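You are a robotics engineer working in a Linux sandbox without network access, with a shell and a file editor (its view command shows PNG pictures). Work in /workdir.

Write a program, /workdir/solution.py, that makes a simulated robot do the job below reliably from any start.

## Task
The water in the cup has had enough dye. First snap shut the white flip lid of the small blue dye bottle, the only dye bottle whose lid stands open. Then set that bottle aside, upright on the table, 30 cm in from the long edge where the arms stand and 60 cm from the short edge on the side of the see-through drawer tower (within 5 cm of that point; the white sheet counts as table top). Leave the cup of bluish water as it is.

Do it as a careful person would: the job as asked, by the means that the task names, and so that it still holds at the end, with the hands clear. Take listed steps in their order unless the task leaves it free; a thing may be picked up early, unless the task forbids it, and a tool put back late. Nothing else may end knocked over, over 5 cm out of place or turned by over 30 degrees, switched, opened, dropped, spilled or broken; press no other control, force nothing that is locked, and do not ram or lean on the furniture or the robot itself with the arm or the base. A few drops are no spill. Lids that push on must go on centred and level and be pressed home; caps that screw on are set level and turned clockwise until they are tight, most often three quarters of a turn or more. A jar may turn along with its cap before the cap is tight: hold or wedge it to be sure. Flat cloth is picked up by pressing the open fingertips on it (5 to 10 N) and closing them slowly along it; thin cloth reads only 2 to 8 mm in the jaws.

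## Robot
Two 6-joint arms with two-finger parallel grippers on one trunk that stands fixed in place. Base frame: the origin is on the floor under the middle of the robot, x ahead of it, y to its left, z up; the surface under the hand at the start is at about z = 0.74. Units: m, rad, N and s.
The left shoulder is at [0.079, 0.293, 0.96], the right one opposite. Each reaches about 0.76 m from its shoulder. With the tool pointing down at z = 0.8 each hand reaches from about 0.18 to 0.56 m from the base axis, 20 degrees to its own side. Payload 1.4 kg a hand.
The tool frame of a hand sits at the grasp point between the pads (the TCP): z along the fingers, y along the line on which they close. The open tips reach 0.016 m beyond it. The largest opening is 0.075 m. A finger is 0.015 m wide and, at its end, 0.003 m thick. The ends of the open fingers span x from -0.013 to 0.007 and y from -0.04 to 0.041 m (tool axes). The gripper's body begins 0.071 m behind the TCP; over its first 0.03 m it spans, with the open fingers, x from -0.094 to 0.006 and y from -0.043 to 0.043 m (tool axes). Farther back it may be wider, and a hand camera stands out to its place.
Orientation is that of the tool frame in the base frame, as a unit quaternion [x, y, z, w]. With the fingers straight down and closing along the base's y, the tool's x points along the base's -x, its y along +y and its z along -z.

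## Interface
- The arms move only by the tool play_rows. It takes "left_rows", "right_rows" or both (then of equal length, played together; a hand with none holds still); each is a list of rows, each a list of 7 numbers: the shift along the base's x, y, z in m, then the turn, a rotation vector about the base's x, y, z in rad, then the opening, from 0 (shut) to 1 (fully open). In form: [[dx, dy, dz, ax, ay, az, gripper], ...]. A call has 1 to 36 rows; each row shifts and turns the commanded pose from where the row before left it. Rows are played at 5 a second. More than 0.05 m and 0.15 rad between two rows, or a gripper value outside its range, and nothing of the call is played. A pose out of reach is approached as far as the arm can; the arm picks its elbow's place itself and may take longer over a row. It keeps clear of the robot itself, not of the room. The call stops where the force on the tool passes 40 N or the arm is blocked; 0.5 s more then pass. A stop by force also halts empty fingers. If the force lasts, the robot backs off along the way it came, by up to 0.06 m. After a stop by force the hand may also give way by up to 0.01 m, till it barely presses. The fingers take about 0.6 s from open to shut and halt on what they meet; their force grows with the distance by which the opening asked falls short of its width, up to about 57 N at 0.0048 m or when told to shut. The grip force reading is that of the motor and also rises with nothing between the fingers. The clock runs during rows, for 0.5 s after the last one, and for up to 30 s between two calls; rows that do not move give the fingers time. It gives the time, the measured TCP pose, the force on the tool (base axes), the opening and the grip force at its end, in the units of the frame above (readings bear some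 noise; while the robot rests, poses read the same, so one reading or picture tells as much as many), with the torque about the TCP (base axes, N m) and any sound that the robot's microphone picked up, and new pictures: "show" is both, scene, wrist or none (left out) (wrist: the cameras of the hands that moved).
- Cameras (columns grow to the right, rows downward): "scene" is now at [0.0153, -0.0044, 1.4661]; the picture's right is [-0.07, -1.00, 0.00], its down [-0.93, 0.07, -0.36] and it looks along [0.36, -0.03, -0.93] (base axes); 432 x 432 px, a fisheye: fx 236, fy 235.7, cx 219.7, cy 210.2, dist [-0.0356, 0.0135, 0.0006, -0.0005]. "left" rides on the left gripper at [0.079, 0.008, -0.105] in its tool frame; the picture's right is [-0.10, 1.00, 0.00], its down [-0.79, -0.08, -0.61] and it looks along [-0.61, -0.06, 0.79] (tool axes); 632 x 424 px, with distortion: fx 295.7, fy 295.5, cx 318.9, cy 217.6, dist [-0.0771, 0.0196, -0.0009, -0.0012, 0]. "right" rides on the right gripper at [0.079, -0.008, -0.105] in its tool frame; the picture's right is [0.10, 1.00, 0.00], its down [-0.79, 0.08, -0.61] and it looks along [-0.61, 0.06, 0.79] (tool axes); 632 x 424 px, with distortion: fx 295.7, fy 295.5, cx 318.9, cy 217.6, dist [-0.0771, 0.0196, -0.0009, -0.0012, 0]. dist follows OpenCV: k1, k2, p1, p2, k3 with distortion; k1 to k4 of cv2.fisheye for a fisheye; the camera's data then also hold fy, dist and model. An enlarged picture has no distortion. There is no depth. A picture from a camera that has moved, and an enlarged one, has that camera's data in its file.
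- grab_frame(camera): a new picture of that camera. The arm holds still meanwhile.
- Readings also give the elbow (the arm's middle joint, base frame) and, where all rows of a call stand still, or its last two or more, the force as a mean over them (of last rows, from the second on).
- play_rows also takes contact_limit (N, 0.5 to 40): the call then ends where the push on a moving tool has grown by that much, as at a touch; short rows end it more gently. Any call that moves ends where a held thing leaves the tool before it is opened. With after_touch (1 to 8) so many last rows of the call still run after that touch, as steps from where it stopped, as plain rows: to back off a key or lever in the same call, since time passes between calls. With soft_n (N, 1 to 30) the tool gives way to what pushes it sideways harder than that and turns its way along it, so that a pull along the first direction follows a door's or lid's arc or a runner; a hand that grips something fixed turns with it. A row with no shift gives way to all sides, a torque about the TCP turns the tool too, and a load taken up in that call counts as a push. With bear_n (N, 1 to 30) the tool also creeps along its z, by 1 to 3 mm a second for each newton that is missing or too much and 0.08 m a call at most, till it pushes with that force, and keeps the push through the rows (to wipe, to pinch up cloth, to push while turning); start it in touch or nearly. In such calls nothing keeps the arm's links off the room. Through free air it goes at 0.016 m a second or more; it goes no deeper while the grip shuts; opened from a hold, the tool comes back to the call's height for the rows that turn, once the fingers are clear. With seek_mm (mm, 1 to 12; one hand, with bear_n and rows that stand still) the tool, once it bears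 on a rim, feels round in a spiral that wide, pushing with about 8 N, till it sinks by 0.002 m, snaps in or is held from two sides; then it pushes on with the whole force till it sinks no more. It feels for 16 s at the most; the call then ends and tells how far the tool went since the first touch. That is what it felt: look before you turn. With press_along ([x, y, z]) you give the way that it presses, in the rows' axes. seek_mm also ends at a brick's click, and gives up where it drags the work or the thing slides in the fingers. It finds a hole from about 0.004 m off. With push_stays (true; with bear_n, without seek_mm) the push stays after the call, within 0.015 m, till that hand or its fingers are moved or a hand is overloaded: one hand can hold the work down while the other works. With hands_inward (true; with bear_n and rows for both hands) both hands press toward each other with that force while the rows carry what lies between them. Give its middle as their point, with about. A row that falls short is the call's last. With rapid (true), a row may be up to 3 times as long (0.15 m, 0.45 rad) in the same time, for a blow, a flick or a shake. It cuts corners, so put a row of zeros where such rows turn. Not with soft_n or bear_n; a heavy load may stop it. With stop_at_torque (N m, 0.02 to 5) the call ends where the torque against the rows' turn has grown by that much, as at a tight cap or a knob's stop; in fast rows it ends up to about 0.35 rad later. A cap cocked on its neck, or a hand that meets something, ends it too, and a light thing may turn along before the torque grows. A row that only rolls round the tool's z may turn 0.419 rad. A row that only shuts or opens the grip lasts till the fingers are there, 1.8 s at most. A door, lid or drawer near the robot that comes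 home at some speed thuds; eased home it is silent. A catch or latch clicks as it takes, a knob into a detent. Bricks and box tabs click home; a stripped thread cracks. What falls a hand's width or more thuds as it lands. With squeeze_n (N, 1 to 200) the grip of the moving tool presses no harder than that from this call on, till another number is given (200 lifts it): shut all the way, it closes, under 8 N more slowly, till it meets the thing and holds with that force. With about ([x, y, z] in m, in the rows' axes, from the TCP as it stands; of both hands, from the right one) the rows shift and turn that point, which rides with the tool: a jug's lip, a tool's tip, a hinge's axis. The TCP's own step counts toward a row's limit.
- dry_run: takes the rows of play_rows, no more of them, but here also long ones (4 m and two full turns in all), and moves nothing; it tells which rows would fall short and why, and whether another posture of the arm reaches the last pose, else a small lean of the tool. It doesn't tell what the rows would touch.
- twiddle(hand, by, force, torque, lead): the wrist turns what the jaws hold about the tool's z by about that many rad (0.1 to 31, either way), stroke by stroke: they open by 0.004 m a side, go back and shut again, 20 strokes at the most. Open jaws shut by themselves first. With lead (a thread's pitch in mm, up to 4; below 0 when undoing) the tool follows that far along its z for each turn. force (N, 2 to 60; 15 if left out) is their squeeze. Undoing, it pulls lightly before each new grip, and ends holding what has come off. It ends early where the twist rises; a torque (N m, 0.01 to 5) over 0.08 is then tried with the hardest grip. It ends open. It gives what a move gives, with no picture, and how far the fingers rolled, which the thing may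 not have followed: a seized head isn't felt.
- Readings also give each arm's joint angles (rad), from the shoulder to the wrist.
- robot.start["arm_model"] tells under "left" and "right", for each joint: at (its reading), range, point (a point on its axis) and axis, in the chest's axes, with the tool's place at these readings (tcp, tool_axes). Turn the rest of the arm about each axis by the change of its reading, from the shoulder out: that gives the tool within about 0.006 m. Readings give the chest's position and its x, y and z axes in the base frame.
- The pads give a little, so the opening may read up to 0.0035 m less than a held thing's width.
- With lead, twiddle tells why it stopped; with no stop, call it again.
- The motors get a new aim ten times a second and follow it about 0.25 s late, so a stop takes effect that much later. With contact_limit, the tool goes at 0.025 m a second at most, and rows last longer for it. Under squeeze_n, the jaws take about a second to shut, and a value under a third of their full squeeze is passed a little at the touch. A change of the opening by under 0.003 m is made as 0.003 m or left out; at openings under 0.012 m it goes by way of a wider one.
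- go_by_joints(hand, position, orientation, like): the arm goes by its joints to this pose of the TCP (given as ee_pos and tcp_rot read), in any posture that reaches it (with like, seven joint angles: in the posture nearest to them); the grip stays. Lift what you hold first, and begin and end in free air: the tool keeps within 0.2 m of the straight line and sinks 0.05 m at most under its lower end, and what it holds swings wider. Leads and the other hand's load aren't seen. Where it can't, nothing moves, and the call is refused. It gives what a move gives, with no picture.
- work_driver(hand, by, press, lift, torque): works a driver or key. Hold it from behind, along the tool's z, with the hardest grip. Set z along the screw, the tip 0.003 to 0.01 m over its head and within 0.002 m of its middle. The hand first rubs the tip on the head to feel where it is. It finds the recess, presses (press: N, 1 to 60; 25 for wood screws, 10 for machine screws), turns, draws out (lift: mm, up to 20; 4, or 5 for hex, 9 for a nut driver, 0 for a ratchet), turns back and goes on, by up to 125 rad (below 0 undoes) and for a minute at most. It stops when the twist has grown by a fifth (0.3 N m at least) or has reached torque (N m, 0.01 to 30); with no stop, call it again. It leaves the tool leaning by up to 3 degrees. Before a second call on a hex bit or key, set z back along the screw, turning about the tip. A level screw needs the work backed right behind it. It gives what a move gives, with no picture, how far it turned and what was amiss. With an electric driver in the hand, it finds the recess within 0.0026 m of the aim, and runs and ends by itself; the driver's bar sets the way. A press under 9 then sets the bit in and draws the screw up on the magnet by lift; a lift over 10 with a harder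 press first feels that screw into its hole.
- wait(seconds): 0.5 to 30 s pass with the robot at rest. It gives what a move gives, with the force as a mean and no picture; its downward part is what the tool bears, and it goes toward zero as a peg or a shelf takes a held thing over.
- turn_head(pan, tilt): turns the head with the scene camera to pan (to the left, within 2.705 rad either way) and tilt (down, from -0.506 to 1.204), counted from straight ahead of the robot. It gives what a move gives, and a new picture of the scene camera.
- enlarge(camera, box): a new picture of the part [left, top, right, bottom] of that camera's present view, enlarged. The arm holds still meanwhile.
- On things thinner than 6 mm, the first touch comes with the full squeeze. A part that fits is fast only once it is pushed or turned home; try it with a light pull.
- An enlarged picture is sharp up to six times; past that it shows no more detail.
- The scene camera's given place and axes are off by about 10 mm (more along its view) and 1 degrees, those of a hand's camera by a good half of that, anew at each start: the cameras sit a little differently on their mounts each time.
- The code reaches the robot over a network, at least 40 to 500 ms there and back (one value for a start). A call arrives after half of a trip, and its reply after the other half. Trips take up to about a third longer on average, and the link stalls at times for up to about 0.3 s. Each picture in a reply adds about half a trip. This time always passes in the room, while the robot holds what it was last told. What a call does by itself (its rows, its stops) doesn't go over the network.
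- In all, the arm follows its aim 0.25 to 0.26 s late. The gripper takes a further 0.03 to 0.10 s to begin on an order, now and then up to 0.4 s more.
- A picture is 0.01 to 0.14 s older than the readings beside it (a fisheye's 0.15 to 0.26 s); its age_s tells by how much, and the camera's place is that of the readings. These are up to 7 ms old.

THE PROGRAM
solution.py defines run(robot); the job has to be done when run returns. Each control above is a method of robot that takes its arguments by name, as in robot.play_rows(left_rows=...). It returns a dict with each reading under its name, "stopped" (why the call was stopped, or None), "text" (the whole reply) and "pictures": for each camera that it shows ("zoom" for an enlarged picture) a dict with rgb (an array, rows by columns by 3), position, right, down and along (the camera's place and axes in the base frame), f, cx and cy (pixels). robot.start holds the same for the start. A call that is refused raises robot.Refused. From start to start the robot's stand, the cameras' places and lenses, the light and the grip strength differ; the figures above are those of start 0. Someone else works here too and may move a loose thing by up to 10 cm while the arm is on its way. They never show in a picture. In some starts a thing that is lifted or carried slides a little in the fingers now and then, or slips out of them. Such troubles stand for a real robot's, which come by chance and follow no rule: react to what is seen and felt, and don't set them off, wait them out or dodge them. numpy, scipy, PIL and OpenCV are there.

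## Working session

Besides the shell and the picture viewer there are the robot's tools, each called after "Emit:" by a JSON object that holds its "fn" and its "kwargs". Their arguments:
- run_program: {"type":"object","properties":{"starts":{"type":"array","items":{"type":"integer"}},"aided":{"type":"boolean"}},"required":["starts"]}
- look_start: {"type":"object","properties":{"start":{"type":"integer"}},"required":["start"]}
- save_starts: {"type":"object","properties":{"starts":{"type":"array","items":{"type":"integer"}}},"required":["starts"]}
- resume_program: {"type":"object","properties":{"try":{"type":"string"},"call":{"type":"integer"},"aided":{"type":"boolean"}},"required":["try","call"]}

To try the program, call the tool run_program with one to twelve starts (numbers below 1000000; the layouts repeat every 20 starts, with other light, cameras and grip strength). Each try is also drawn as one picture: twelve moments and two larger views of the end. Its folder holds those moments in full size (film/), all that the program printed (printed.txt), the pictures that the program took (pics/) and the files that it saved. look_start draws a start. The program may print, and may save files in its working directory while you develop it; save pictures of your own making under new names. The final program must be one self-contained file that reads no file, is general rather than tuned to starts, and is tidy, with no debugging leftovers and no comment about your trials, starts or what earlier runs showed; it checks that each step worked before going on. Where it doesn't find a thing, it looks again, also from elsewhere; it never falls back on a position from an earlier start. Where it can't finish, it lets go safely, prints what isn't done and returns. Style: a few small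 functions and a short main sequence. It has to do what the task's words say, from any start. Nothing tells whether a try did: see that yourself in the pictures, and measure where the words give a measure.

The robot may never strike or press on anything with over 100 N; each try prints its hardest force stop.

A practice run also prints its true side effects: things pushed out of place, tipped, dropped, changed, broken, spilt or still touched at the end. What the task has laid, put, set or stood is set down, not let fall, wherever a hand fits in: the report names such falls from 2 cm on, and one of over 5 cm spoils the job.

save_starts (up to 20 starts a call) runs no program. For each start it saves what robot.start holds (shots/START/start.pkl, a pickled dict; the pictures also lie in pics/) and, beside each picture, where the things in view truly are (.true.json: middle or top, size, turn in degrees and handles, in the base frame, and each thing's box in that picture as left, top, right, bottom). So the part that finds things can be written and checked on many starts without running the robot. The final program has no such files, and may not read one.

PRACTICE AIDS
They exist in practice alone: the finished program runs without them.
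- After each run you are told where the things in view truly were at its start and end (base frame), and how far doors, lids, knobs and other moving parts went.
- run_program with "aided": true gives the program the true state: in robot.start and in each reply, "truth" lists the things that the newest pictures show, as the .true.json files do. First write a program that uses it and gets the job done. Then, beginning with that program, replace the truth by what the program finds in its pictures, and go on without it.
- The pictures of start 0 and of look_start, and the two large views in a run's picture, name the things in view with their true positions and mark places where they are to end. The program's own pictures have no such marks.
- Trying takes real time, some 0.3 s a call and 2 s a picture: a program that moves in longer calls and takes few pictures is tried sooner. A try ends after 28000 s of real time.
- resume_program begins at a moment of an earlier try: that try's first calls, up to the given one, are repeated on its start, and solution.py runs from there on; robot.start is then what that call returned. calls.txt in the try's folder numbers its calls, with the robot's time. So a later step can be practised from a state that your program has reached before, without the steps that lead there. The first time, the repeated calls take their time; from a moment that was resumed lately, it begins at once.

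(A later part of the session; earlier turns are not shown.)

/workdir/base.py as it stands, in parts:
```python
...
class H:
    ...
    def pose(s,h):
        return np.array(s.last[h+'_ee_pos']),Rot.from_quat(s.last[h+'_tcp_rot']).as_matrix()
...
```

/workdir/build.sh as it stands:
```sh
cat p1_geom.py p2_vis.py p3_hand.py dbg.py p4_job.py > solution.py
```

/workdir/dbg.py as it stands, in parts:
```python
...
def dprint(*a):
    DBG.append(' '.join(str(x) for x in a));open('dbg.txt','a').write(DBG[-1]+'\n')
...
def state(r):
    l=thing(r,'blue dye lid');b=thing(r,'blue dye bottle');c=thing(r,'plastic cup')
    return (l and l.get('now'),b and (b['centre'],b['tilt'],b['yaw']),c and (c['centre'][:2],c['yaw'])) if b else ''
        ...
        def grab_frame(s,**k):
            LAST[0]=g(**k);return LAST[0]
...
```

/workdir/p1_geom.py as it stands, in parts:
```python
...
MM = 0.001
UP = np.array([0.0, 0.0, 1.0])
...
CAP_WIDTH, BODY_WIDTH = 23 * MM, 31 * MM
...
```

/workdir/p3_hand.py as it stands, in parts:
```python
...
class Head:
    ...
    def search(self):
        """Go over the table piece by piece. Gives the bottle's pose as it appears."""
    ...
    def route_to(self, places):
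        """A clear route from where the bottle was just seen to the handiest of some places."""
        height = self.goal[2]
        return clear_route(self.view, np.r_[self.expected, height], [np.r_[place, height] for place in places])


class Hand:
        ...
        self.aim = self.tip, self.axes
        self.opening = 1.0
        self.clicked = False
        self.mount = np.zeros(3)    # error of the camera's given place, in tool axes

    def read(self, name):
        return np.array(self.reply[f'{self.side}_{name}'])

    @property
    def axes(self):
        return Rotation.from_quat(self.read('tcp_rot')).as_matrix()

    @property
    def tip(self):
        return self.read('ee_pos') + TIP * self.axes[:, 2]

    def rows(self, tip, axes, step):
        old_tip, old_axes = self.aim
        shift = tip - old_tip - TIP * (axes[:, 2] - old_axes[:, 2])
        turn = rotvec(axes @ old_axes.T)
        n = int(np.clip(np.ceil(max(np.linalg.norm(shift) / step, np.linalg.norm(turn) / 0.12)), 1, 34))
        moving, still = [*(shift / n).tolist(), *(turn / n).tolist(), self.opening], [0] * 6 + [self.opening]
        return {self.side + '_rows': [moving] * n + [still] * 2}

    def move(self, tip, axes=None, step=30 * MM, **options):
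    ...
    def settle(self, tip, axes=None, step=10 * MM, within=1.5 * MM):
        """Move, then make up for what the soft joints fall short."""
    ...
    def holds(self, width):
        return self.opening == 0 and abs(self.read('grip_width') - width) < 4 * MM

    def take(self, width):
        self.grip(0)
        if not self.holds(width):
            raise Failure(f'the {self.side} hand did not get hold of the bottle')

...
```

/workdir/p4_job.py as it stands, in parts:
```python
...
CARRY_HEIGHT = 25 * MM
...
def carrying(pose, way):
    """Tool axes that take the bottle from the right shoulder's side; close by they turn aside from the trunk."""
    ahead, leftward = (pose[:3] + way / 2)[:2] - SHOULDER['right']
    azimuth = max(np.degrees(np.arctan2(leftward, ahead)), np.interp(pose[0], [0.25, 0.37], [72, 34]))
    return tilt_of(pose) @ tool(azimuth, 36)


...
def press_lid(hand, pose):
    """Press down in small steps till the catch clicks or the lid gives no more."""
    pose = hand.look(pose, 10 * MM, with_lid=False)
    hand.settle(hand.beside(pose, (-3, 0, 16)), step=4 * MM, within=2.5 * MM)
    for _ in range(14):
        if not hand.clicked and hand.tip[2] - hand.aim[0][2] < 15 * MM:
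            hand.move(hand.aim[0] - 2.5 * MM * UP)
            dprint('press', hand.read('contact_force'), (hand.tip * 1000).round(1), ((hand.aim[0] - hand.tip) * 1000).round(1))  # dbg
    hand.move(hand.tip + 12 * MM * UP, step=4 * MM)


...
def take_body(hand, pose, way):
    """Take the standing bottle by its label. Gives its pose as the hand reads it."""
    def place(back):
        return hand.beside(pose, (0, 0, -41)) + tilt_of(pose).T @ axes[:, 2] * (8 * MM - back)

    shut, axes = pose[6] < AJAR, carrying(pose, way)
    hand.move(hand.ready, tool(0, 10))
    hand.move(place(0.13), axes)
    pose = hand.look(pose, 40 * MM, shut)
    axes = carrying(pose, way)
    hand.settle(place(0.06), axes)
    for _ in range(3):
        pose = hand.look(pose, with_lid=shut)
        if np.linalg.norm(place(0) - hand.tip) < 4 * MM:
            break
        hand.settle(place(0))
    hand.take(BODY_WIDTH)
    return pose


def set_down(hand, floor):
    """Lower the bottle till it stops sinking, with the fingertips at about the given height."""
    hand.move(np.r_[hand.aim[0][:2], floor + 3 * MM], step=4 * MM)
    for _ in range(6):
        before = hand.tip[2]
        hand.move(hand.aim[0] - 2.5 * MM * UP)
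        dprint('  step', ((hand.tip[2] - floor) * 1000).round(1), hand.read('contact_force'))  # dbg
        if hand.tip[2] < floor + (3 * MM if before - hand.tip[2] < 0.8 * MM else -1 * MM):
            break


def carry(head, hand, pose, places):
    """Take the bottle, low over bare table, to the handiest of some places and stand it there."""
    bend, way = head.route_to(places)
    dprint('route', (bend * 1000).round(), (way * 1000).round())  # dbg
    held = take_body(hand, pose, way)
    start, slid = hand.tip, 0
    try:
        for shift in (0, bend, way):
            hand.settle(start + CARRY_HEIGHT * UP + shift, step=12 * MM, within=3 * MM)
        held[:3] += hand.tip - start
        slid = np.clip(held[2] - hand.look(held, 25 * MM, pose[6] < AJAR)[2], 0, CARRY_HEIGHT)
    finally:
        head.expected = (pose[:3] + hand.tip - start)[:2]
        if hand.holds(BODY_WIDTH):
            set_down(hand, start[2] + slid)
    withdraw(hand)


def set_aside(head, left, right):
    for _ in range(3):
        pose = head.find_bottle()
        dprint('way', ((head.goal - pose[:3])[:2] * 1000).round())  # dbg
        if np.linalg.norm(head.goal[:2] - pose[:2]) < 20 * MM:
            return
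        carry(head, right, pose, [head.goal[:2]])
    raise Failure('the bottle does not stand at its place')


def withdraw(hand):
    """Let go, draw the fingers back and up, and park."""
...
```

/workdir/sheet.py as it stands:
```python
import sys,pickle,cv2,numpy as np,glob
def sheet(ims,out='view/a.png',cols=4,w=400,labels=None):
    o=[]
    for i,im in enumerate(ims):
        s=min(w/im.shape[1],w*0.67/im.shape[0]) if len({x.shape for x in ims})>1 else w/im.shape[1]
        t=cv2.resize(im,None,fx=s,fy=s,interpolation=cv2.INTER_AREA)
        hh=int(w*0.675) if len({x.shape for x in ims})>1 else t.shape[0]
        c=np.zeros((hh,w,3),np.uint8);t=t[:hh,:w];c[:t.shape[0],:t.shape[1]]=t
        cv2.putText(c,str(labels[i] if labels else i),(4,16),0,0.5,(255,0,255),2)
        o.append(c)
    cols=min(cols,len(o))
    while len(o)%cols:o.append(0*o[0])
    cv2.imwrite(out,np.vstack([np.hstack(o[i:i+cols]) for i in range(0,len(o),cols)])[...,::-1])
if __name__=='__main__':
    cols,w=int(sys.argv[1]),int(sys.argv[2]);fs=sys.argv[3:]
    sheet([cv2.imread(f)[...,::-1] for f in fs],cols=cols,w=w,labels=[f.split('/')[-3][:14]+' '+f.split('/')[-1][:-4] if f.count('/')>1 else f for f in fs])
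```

View /workdir/runs/024_start4/film.png

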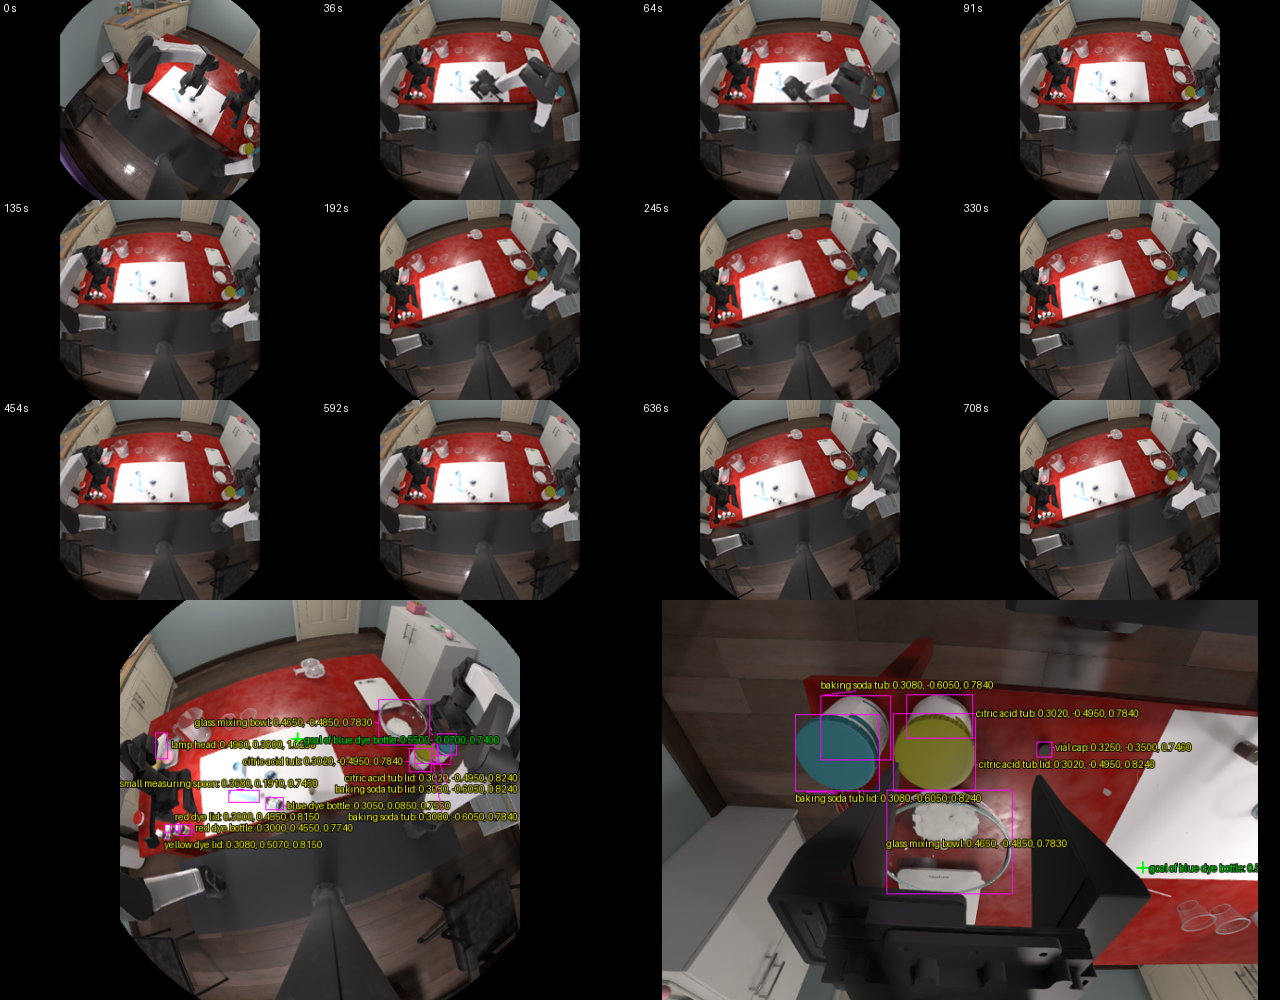

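```bash
cd /workdir && python3 sheet.py 4 400 runs/024_start4/fit001.jpg runs/024_start4/fit002.jpg runs/024_start4/fit003.jpg runs/024_start4/fit004.jpg runs/024_start0/fit001.jpg runs/024_start0/fit002.jpg runs/024_start0/fit003.jpg runs/024_start0/fit004.jpg; ls runs/024_start4/pics | head -30; ls runs/024_start4/film; for s in 1 5; do cat runs/024_start$s/dbg.txt | cut -c1-200; done
```

```text
000_left.json
000_left.png
000_right.json
000_right.png
000_scene.json
000_scene.png
002_left.json
002_left.png
003_zoom.json
003_zoom.png
005_right.json
005_right.png
007_zoom.json
007_zoom.png
012_scene.json
012_scene.png
013_zoom.json
013_zoom.png
017_right.json
017_right.png
018_zoom.json
018_zoom.png
022_right.json
022_right.png
023_zoom.json
023_zoom.png
027_right.json
027_right.png
028_zoom.json
028_zoom.png
00_0s.png
01_36s.png
02_64s.png
03_91s.png
04_135s.png
05_192s.png
06_245s.png
07_330s.png
08_454s.png
09_592s.png
10_636s.png
11_708s.png
calib left [ 0.9 -0.4  2. ] 0.63
calib right [1.3 2.4 0.8] 0.65
shut/open 0.55 0.66 [208. 153.]
0 scene  at [329.  18. 811.] [  0.   1. 208. 153.] 0.66 
blueness [ 0.09 -0.07]
table 0.75 0.5 -0.5 0.252 -0.653
route [ 48. -19.   0.] [ 70. -65.   0.]
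1 right [60.  23.7 53. ] at [322.  14. 814.] [  0.   1. 208. 153.] 0.71 (150.0, ([0.322, 0.01, 0.775], 0, 118.0), ([0.411, 0.078], 90.0))
2 right [26.  10.1  1.6] at [322.  12. 816.] [  1.   1. 208. 153.] 0.65 (150.0, ([0.322, 0.01, 0.775], 0, 118.0), ([0.411, 0.078], 90.0))
3 right [ -3.7  -1.2 -47.3] at [323.  13. 815.] [  0.   1. 208. 153.] 0.5 (150.0, ([0.322, 0.01, 0.775], 0, 118.0), ([0.411, 0.078], 90.0))
4 right [ -5.8  -3.  -47.4] at [392. -55. 839.] [  0.   1. 208. 153.] 0.49 (150.1, ([0.391, -0.056, 0.799], 1, 125.0), ([0.411, 0.078], 110.0))
  step 4.7 [-0.5  0.8  1.7]
  step 1.9 [0.1 0.5 1.1]
  step -0.5 [0.5 0.2 1.2]
  step -1.5 [0.3 0.5 2.4]
PRELUDE done (70, -65) (150.1, ([0.394, -0.054, 0.775], 0, 125.0), None)
calib left [ 0.9 -0.2 -2.7] 0.61
calib right [ 0.2 -0.1 -0.3] 0.65
shut/open 0.65 0.69 [214. 152.]
5 scene  at [403. -48. 811.] [  1.   1. 214. 152.] 0.69 
blueness [ 0.2  -0.09]
table 0.75 0.45 0.0 0.252 -0.659
route [ 9. 45.  0.] [-33.  64.   0.]
6 right [66.4  9.8 54.8] at [397. -51. 812.] [ -0.   1. 214. 152.] 0.7 (150.1, ([0.394, -0.054, 0.775], 0, 125.0), ([0.411, 0.078], 111.0))
7 right [27.4  6.7  0.2] at [394. -51. 814.] [  0.   1. 214. 152.] 0.65 (150.1, ([0.394, -0.054, 0.775], 0, 125.0), ([0.411, 0.078], 111.0))
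8 right [ -5.7   0.2 -46.5] at [395. -49. 813.] [ -0.   1. 214. 152.] 0.51 (150.1, ([0.394, -0.054, 0.775], 0, 125.0), ([0.411, 0.078], 111.0))
9 right [  3.    0.3 -42.8] at [372.  22. 834.] [ -3.   6. 214. 152.] 0.5 (150.2, ([0.363, 0.01, 0.799], 2, 125.0), ([0.411, 0.078], 111.0))
  step 4.0 [-0.3 -1.3  2.3]
  step 1.4 [0.1 0.9 1.3]
  step -0.7 [ 0.4 -0.2  1.8]
  step -2.8 [ 1.1 -0.6  1.4]
shut/open 0.67 0.66 [214. 150.]
10 scene  at [372.  22. 817.] [  1.   0. 214. 150.] 0.66 
blueness [ 0.12 -0.08]
11 left [-42.6 -81.6  35. ] at [365.   8. 818.] [ -3.  -1. 214. 149.] 0.75 (150.2, ([0.367, 0.015, 0.775], 0, 125.0), ([0.411, 0.078], 111.0))
12 left [-1.   1.3 23.8] at [364.   9. 818.] [ -3.  -1. 215. 149.] 0.41 (150.2, ([0.367, 0.015, 0.775], 0, 125.0), ([0.411, 0.078], 111.0))
13 left [-0.   0.4 -8.5] at [363.  11. 818.] [ -3.  -1. 215. 149.] 0.48 (150.2, ([0.367, 0.015, 0.775], 0, 125.0), ([0.411, 0.078], 111.0))
14 right [50.5 14.5 35.7] at [368.  17. 818.] [  1.   2. 214. 150.] 0.72 (150.3, ([0.366, 0.015, 0.779], 1, 125.0), ([0.412, 0.078], 105.0))
15 right [53.3  2.5  3.6] at [366.  17. 819.] [  1.   2. 214. 150.] 0.61 (150.3, ([0.366, 0.015, 0.779], 1, 125.0), ([0.412, 0.078], 104.0))
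16 right [ 5.3  2.6 21.2] at [366.  19. 815.] [  1.   1. 214. 150.] 0.62 (34.6, ([0.367, 0.016, 0.775], 0, 125.0), ([0.412, 0.079], 101.0))
press [-2.5 -1.9  2.1] [368.   20.7 827.7] [ 2.1  2.4 -0.5]
press [-1.7 -1.1  1.2] [368.4  20.9 825.9] [ 1.7  2.2 -1.2]
  >> right 274.8 {'heard': 'click'} None
press [-1.4 -1.6  2. ] [369.   21.4 824.3] [ 1.1  1.7 -2.1]
17 scene  at [377.  24. 808.] [  0.   1. 214.   0.] 0.72 
blueness [ 0.12 -0.09]
way [187. -83.]
route [ 93. -42.   0.] [187. -83.   0.]
18 right [61.8  1.5 51.8] at [366.  20. 815.] [  0.   1. 214.  -1.] 0.67 (-0.0, ([0.367, 0.017, 0.775], 0, 126.0), ([0.412, 0.081], 109.0))
19 right [31.4  0.4  3. ] at [369.  20. 814.] [  0.   1. 214.   2.] 0.65 (-0.0, ([0.367, 0.017, 0.775], 0, 126.0), ([0.412, 0.081], 109.0))
20 right [ -6.9   0.1 -46.8] at [368.  19. 815.] [  0.   1. 214.   2.] 0.64 (-0.0, ([0.367, 0.017, 0.775], 0, 126.0), ([0.412, 0.081], 109.0))
21 right [ -7.9  -0.7 -47.4] at [554. -65. 840.] [  1.   1. 214.   2.] 0.63 (-0.0, ([0.553, -0.065, 0.801], 0, 126.0), ([0.412, 0.081], 109.0))
  step 7.5 [ 0.8 -0.3  2.2]
  step 4.9 [ 0.3 -0.5  0.9]
  step 2.0 [-0.1  0.8  1.3]
  step -0.8 [0.3 0.7 0. ]
  step -0.8 [-0.1  0.2  1.8]
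22 scene  at [560. -58. 821.] [  1.   0. 214.   0.] 0.73 
blueness [ 0.26 -0.1 ]
way [-7. -0.]
calib left [-4.3  0.3  4.4] 0.68
calib right [-7.7 -1.   5.9] 0.52
shut/open 0.6 0.71 [209. 150.]
0 scene  at [372.  58. 783.] [  0.   1. 209. 150.] 0.71 
blueness [ 0.14 -0.11]
table 0.8 0.41 -0.5 0.288 -0.614
route [ 57. -20.   0.] [ 50. -80.   0.]
1 right [71.6 26.3 56.7] at [373.  66. 813.] [ -0.   1. 209. 150.] 0.69 (150.0, ([0.372, 0.06, 0.775], 0, 118.0), ([0.461, 0.128], 90.0))
2 right [28.7  5.3  1.7] at [374.  64. 814.] [  0.   0. 209. 150.] 0.65 (150.0, ([0.372, 0.06, 0.775], 0, 118.0), ([0.461, 0.128], 90.0))
3 right [ -4.7  -1.5 -46.1] at [375.  64. 814.] [ -0.   0. 209. 150.] 0.53 (150.0, ([0.372, 0.06, 0.775], 0, 118.0), ([0.461, 0.128], 90.0))
4 right [ -7.9  -2.4 -44.1] at [427. -15. 838.] [ -2.   2. 209. 150.] 0.54 (150.3, ([0.422, -0.019, 0.799], 2, 117.0), ([0.461, 0.128], 96.0))
  step 6.2 [-0.1 -0.2  1.8]
  step 2.8 [-1.5  0.3  1.7]
  step -0.0 [-0.3  0.4  2.3]
  step -1.4 [-0.2  0.2  1.2]
PRELUDE done (50, -80) (150.4, ([0.428, -0.015, 0.775], 0, 117.0), None)
calib left [ 0.1  0.  -0.4] 0.68
calib right [ 0.1 -0.1  0.1] 0.51
shut/open 0.61 0.7 [207. 150.]
5 scene  at [430. -19. 780.] [  0.   1. 207. 150.] 0.7 
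blueness [ 0.19 -0.13]
table 0.8 0.42 -0.5 0.291 -0.617
route [10. 47.  0.] [-26.  78.   0.]
6 right [75.5 24.  52.7] at [432. -10. 812.] [ -1.   1. 207. 150.] 0.66 (150.4, ([0.428, -0.015, 0.775], 0, 117.0), ([0.461, 0.129], 92.0))
7 right [27.1  8.7 -0.1] at [429. -10. 813.] [ -0.   0. 207. 150.] 0.64 (150.4, ([0.428, -0.015, 0.775], 0, 117.0), ([0.461, 0.129], 92.0))
8 right [ -6.   -2.9 -46.9] at [430. -10. 813.] [ -1.   0. 207. 150.] 0.57 (150.4, ([0.428, -0.015, 0.775], 0, 117.0), ([0.461, 0.129], 92.0))
9 right [ -9.1  -2.5 -45.7] at [404.  69. 840.] [ -1.   2. 207. 150.] 0.55 (150.6, ([0.401, 0.065, 0.799], 2, 117.0), ([0.461, 0.129], 92.0))
  step 2.7 [ 0.9 -0.4  1. ]
  step 1.5 [ 0.  -0.1  1.3]
  step 1.3 [-1.8 -0.9  2.4]
shut/open 0.6 0.71 [207. 151.]
10 scene  at [408.  67. 780.] [ -0.   1. 207. 151.] 0.71 
blueness [ 0.17 -0.11]
11 left [-31.8 -73.4  40.2] at [394.  67. 805.] [  1.   0. 201. 153.] 0.65 (150.6, ([0.405, 0.069, 0.775], 0, 116.0), ([0.461, 0.129], 92.0))
12 left [ 5.4  0.6 30.9] at [402.  69. 807.] [  1.   0. 201. 153.] 0.48 (150.6, ([0.405, 0.069, 0.775], 0, 116.0), ([0.461, 0.129], 92.0))
13 left [ 0.7  1.8 -8.6] at [403.  70. 808.] [  1.   0. 201. 153.] 0.46 (150.6, ([0.405, 0.069, 0.775], 0, 116.0), ([0.461, 0.129], 92.0))
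14 right [58.8 24.4 40. ] at [404.  74. 812.] [ -1.   1. 207. 151.] 0.75 (150.7, ([0.404, 0.07, 0.777], 0, 116.0), ([0.462, 0.127], 87.0))
15 right [53.  -0.3  4.1] at [404.  75. 813.] [ -0.   1. 207. 151.] 0.64 (150.7, ([0.404, 0.07, 0.777], 0, 116.0), ([0.462, 0.127], 82.0))
  >> left 252.7 {'left hand out of reach, approached as far as the arm can': 'row 6 (row 6: joint 4 at its end (1 is at the shoulder); short by 0.01 m and 0.0 rad)'} None
16 right [ 5.1 -4.3 19.4] at [407.  73. 812.] [ -0.   1. 207. 151.] 0.64 (34.1, ([0.405, 0.071, 0.775], 0, 116.0), ([0.462, 0.127], 82.0))
  >> right 263.0 {'heard': 'click'} None
press [-3.7 -1.8  1.3] [409.4  73.7 825.6] [ 0.2  0.4 -0.4]
17 scene  at [411.  70. 772.] [ -1.   2. 207.   0.] 0.68 
blueness [ 0.15 -0.12]
way [195. -91.]
route [ 88. -65.   0.] [195. -91.   0.]
18 right [75.5 19.7 59.5] at [406.  77. 812.] [ -1.   1. 207.   2.] 0.7 (-0.0, ([0.404, 0.071, 0.775], 0, 119.0), ([0.461, 0.127], 82.0))
19 right [25.6  2.4 -0.9] at [405.  73. 815.] [  0.   0. 207.  -1.] 0.63 (-0.0, ([0.404, 0.071, 0.775], 0, 119.0), ([0.461, 0.127], 82.0))
20 right [ -6.2  -0.8 -46. ] at [405.  74. 815.] [ -0.  -0. 207.  -4.] 0.64 (-0.0, ([0.404, 0.071, 0.775], 0, 119.0), ([0.461, 0.127], 82.0))
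21 right [ -3.8  -0.5 -48.4] at [601. -16. 840.] [ -1.   1. 207.  -2.] 0.71 (-0.0, ([0.597, -0.017, 0.801], 1, 116.0), ([0.461, 0.127], 78.0))
  step 7.9 [-0.2  1.   1.8]
  step 1.2 [-3.2 -2.5  1. ]
  step 0.2 [-2.1 -0.3  0.8]
  step -1.7 [-1.4  0.1  1.1]
22 scene  at [606. -22. 777.] [  0.   2. 207.   0.] 0.72 
blueness [ 0.26 -0.14]
way [-2. -0.]
```

View /workdir/view/a.png

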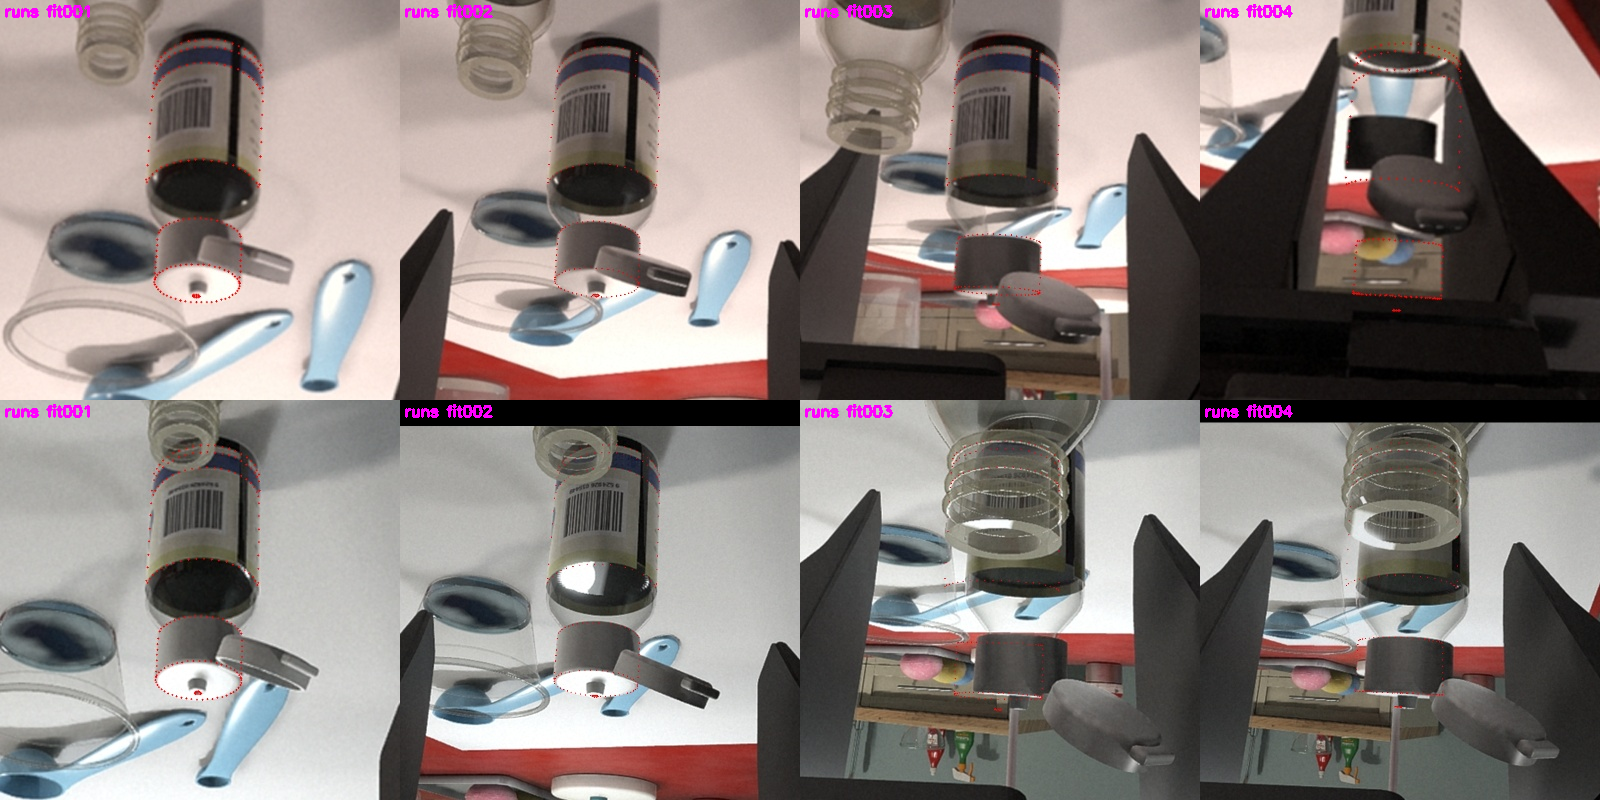

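```bash
cd /workdir && cat > t23.py <<'E'
import glob,re,numpy as np
for d in sorted(glob.glob('runs/0*_start*'),key=lambda d:(d[5:8],int(d.split('start')[1]))):
    if int(d[5:8])<14: continue
    try:L=open(d+'/dbg.txt').read().split('\n')
    except: continue
    i=0
    while i<len(L):
        if L[i].startswith('  step') and not L[i-1].startswith('  step'):
            j=i;st=[];fz=[]
            while L[j].startswith('  step'):
                st.append(float(L[j].split()[1]));fz.append(float(L[j].replace(']','').split()[-1]));j+=1
            looks=[l for l in L[:i] if re.match(r'\d+ right',l)][-2:]
            m=[re.match(r'(\d+) right (\[.*?\]) at (\[.*?\]) (\[.*?\]) ([\d.]+) ?(.*)',l) for l in looks]
            rel=[np.array(x[2][1:-1].split(),float) for x in m];t=[np.array(x[4][1:-1].split(),float)[:2] for x in m]
            tr=re.search(r'\(\[(.*?)\], (\d+), ',m[1][6])
            print(d[5:],'slide',(rel[1]-rel[0]).round(),'dtilt',t[1]-t[0],m[1][5],'true',tr and (tr[1].split(',')[2],tr[2]),'lag',[round(s-0.5+2.5*k,1) for k,s in enumerate(st)],'fz',fz[-1])
            i=j
        i+=1
E
python3 t23.py | cut -c1-170
```

```text
018_start5 slide [1. 0. 1.] dtilt [-1.  0.] 0.72 true (' 0.798', '1') lag [8.9, 8.6, 8.4, 8.3, 8.1, 10.4] fz 1.4
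018_start7 slide [ 12.   4. -20.] dtilt [ 4. -6.] 0.58 true (' 0.796', '2') lag [18.5, 20.7, 22.9, 25.5, 27.8, 30.0, 32.7, 35.3] fz 5.9
018_start9 slide [-1. -0. -0.] dtilt [ 0. -1.] 0.65 true (' 0.794', '1') lag [6.6, 9.0, 9.9, 9.7, 11.8] fz 2.0
018_start10 slide [-0.  1. -0.] dtilt [0. 0.] 0.61 true (' 0.796', '1') lag [7.7, 6.3, 5.4, 7.0, 9.4] fz 2.1
018_start12 slide [0. 0. 1.] dtilt [0. 0.] 0.63 true (' 0.797', '1') lag [7.3, 7.7, 8.0, 8.0, 7.5, 9.6] fz 1.4
018_start13 slide [  9.   2. -21.] dtilt [  8. -13.] 0.56 true (' 0.785', '2') lag [30.0, 32.6, 35.2, 37.1, 39.5, 42.1, 44.4, 46.7] fz 8.1
018_start14 slide [1. 0. 1.] dtilt [0. 1.] 0.63 true (' 0.796', '1') lag [9.4, 8.9, 9.0, 7.9, 8.3, 10.2] fz 0.9
018_start15 slide [-0. -0.  0.] dtilt [ 0. -1.] 0.68 true (' 0.795', '1') lag [7.0, 6.3, 4.5, 7.0] fz 1.8
018_start16 slide [-2. -0. -2.] dtilt [ 0. -2.] 0.71 true (' 0.797', '0') lag [5.9, 7.6, 7.8, 8.0, 10.4] fz 1.7
018_start17 slide [ 1. -0. 14.] dtilt [-1. -4.] 0.67 true (' 0.785', '6') lag [5.7, 6.5, 7.9, 7.0, 8.7] fz 0.4
019_start11 slide [-1. -0. -1.] dtilt [0. 0.] 0.67 true (' 0.802', '1') lag [6.0, 4.7, 3.8, 5.8] fz 0.8
019_start13 slide [-2. -3. -0.] dtilt [0. 1.] 0.67 true (' 0.803', '1') lag [6.2, 6.5, 7.0, 7.3, 9.0, 11.4] fz 2.6
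019_start16 slide [-2. -1. 20.] dtilt [-1.  1.] 0.8 true (' 0.784', '1') lag [5.9, 6.9, 6.7, 6.5, 7.3] fz 1.5
019_start17 slide [-5. -4.  2.] dtilt [-1.  0.] 0.68 true (' 0.805', '1') lag [8.4, 7.1, 8.0, 7.2, 7.7] fz 1.1
019_start18 slide [ 2. -1. -1.] dtilt [ 1. -1.] 0.65 true (' 0.802', '1') lag [6.9, 7.7, 6.3, 6.9, 8.5] fz 1.1
019_start19 slide [-6. -1.  0.] dtilt [0. 0.] 0.69 true (' 0.802', '1') lag [8.7, 6.8, 8.2, 5.8] fz 1.5
020_start20 slide [-5. -3. 18.] dtilt [ 3. -4.] 0.74 true None lag [2.7, 5.3, 5.0, 7.7] fz 1.2
020_start21 slide [-3. -3.  4.] dtilt [ 1. -1.] 0.61 true None lag [4.8, 3.9, 5.2, 6.2, 8.2] fz 1.9
020_start22 slide [-3.  2. 18.] dtilt [0. 1.] 0.72 true None lag [6.8, 8.2, 8.3, 8.5, 9.1, 11.0] fz 2.6
020_start23 slide [-4. -2. -0.] dtilt [ 1. -1.] 0.64 true None lag [7.4, 7.6, 7.7, 8.2, 8.7, 11.2] fz 1.6
020_start24 slide [-4.  1.  0.] dtilt [0. 0.] 0.69 true None lag [4.7, 6.1, 6.6, 6.1, 8.8] fz 2.6
020_start25 slide [-4. -1. -0.] dtilt [-1. -0.] 0.63 true None lag [6.9, 6.8, 7.4, 6.9, 8.2] fz 1.4
020_start26 slide [-2. -1. -1.] dtilt [0. 0.] 0.66 true None lag [6.5, 6.0, 5.9, 6.1, 8.6] fz 2.4
020_start27 slide [-5.  2.  0.] dtilt [0. 0.] 0.68 true None lag [6.9, 7.7, 7.9, 6.6, 7.7] fz 1.0
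020_start28 slide [-4. -0.  0.] dtilt [-1. -1.] 0.67 true None lag [7.3, 5.2, 4.6, 5.7] fz 0.4
020_start29 slide [-4. -2.  0.] dtilt [0. 0.] 0.7 true None lag [8.5, 9.2, 9.3, 8.0, 10.5] fz 1.8
020_start30 slide [-5. -1.  1.] dtilt [-1.  0.] 0.64 true None lag [7.1, 9.0, 6.0, 6.9, 8.7] fz 2.2
020_start31 slide [-1.  0. -1.] dtilt [0. 0.] 0.7 true None lag [9.2, 8.8, 8.0, 7.6, 7.8] fz 0.0
021_start0 slide [-1. -3.  0.] dtilt [-3.  3.] 0.46 true (' 0.8', '4') lag [4.7, 3.9, 5.5, 8.0] fz 3.0
021_start1 slide [-2. -2.  0.] dtilt [0. 0.] 0.71 true (' 0.804', '0') lag [4.5, 4.1, 3.9, 5.3] fz 1.8
021_start1 slide [-1.  0.  0.] dtilt [0. 0.] 0.73 true (' 0.797', '0') lag [2.2, 3.6, 6.2] fz 2.7
021_start1 slide [ 0.  1. -1.] dtilt [0. 0.] 0.69 true (' 0.8', '0') lag [4.1, 4.8, 4.8, 5.9] fz 1.0
021_start2 slide [ 0.  2. -2.] dtilt [0. 1.] 0.68 true (' 0.802', '1') lag [4.5, 5.2, 4.9, 6.3, 8.6] fz 2.1
021_start2 slide [-1.  8. -1.] dtilt [-1.  3.] 0.54 true (' 0.798', '1') lag [4.5, 4.7, 5.8, 7.7] fz 2.2
021_start2 slide [-3.  7.  0.] dtilt [1. 0.] 0.63 true (' 0.802', '2') lag [5.9, 6.7, 7.4, 5.5] fz 1.3
021_start5 slide [ 1.  2. -2.] dtilt [-1.  1.] 0.72 true (' 0.8', '2') lag [2.3, 4.8] fz 1.5
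021_start5 slide [-1. -2.  0.] dtilt [0. 0.] 0.73 true (' 0.797', '0') lag [2.9, 3.8, 6.6] fz 1.9
021_start5 slide [-2. -4. -0.] dtilt [ 0. -3.] 0.67 true (' 0.802', '1') lag [6.9, 5.3, 4.6, 5.4] fz 1.5
021_start7 slide [-2. -2.  1.] dtilt [0. 1.] 0.55 true (' 0.799', '0') lag [5.0, 5.4, 6.6, 9.0] fz 1.9
021_start7 slide [ 2.  0. -5.] dtilt [0. 1.] 0.6 true (' 0.802', '0') lag [3.7, 6.5, 6.0, 6.9, 9.3] fz 2.0
022_start0 slide [-4. 16. 22.] dtilt [-2.  1.] 0.52 true (' 0.798', '1') lag [3.0, 3.0, 3.1] fz 1.8
022_start0 slide [ 1. -2.  3.] dtilt [-1. -1.] 0.67 true (' 0.797', '1') lag [3.3, 3.7, 3.2] fz 1.5
022_start2 slide [7. 5. 3.] dtilt [-1.  2.] 0.51 true (' 0.802', '1') lag [4.3, 5.8, 5.1, 6.0] fz 1.5
022_start2 slide [-2. -1.  1.] dtilt [-1.  1.] 0.53 true (' 0.798', '1') lag [4.1, 4.2, 5.0, 7.7] fz 3.1
022_start2 slide [ 3.  0. -2.] dtilt [0. 0.] 0.7 true (' 0.802', '1') lag [6.8, 7.8, 7.8, 8.1, 8.4] fz 1.3
022_start4 slide [-0.  2.  1.] dtilt [3. 0.] 0.48 true (' 0.799', '3') lag [3.4, 2.8, 5.2] fz 2.2
022_start7 slide [-0. -1.  1.] dtilt [2. 0.] 0.54 true (' 0.797', '2') lag [7.2, 6.7, 6.5, 9.0] fz 1.5
022_start7 slide [ 2. -2.  0.] dtilt [ 1. -1.] 0.63 true (' 0.804', '2') lag [6.3, 5.8, 5.9, 6.1, 6.4] fz 1.5
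022_start8 slide [8. 2. 6.] dtilt [-5.  3.] 0.49 true (' 0.802', '1') lag [5.1, 4.7, 5.3, 6.0] fz 1.6
022_start8 slide [-1. -3.  2.] dtilt [-1.  2.] 0.54 true (' 0.799', '2') lag [4.0, 4.2, 4.2, 6.6] fz 2.0
022_start8 slide [-2.  2.  0.] dtilt [ 0. -1.] 0.6 true (' 0.803', '2') lag [5.8, 5.8, 5.6, 5.7] fz 1.8
022_start9 slide [-3. -5.  3.] dtilt [-3.  2.] 0.51 true (' 0.798', '2') lag [3.2, 4.2, 4.3, 6.9] fz 2.5
022_start9 slide [-4. -2.  1.] dtilt [0. 0.] 0.64 true (' 0.8', '1') lag [4.6, 6.5, 8.9, 7.5, 10.0] fz 1.9
024_start0 slide [-2. -3. 19.] dtilt [-1. -1.] 0.77 true (' 0.785', '2') lag [3.6, 2.3, 3.9, 5.7] fz 2.2
024_start1 slide [-2. -2. -0.] dtilt [0. 0.] 0.49 true (' 0.799', '1') lag [4.2, 3.9, 4.0, 5.5] fz 2.4
024_start1 slide [9. 0. 4.] dtilt [-3.  5.] 0.5 true (' 0.799', '2') lag [3.5, 3.4, 3.8, 4.2] fz 1.4
024_start1 slide [-1. -1. -1.] dtilt [1. 0.] 0.63 true (' 0.801', '0') lag [7.0, 6.9, 6.5, 6.2, 8.7] fz 1.8
024_start4 slide [ 10.  12. -16.] dtilt [1. 0.] 0.47 true (' 0.785', '11') lag [20.3, 22.1, 23.7, 25.3, 26.3, 28.3] fz 5.5
024_start5 slide [-3. -1.  2.] dtilt [-2.  2.] 0.54 true (' 0.799', '2') lag [5.7, 4.8, 4.5, 5.6] fz 1.2
024_start5 slide [-3.  0.  1.] dtilt [0. 2.] 0.55 true (' 0.799', '2') lag [2.2, 3.5, 5.8] fz 2.4
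024_start5 slide [ 2.  0. -2.] dtilt [-1.  1.] 0.71 true (' 0.801', '1') lag [7.4, 3.2, 4.7, 5.3] fz 1.1
```

```bash
cd /workdir && python3 - <<'E'
s=open('p4_job.py').read()
a=s.index('def set_down');b=s.index('def set_aside')
s=s[:a]+'''def set_down(hand, floor):
    """Lower the bottle to the height it was taken at or, if it has slid in the fingers, till the table bears it."""
    for _ in range(24):
        before = hand.tip[2]
        hand.move(hand.aim[0] - 2.5 * MM * UP)
        dprint('  step', ((hand.tip[2] - floor) * 1000).round(1), round(hand.held_up * 1000, 1), hand.read('contact_force')[2])  # dbg
        stalled = before - hand.tip[2] < 0.8 * MM
        if hand.held_up > 13 * MM or hand.tip[2] < floor + (3 * MM if stalled else -1 * MM):
            return


def carry(head, hand, pose, places):
    """Take the bottle, low over bare table, to the handiest of some places and stand it there."""
    bend, way = head.route_to(places)
    dprint('route', (bend * 1000).round(), (way * 1000).round())  # dbg
    take_body(hand, pose, way)
    start = hand.tip
    try:
        for shift in (0, bend, way):
            hand.settle(start + CARRY_HEIGHT * UP + shift, step=12 * MM, within=3 * MM)
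    finally:
        head.expected = (pose[:3] + hand.tip - start)[:2]
        dprint('carried', hand.read('grip_width'), state(hand.robot.grab_frame(camera='right')))  # dbg
        if hand.holds(BODY_WIDTH):
            set_down(hand, start[2])
            dprint('lowered', hand.read('grip_width'), state(hand.robot.grab_frame(camera='right')))  # dbg
    withdraw(hand)


'''+s[b:]
s=s.replace('''    """Take the standing bottle by its label. Gives its pose as the hand reads it."""''','''    """Take the standing bottle by its label."""''')
s=s.replace('''    hand.take(BODY_WIDTH)
    return pose
''','''    hand.take(BODY_WIDTH)
''')
s=s.replace("hand.tip[2] - hand.aim[0][2] < 15 * MM","hand.held_up < 15 * MM")
s=s.replace("np.interp(pose[0], [0.25, 0.37], [72, 34])","np.interp(pose[0], [0.25, 0.36], [70, 34])")
open('p4_job.py','w').write(s)
s=open('p3_hand.py').read()
s=s.replace('''    def rows(self, tip, axes, step):''','''    @property
    def held_up(self):
        """How far the tips stay above their aim: the soft arm presses the harder for it."""
        return self.tip[2] - self.aim[0][2]

    def rows(self, tip, axes, step):''')
open('p3_hand.py','w').write(s)
E
sh build.sh
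```

```text
(no output)
```

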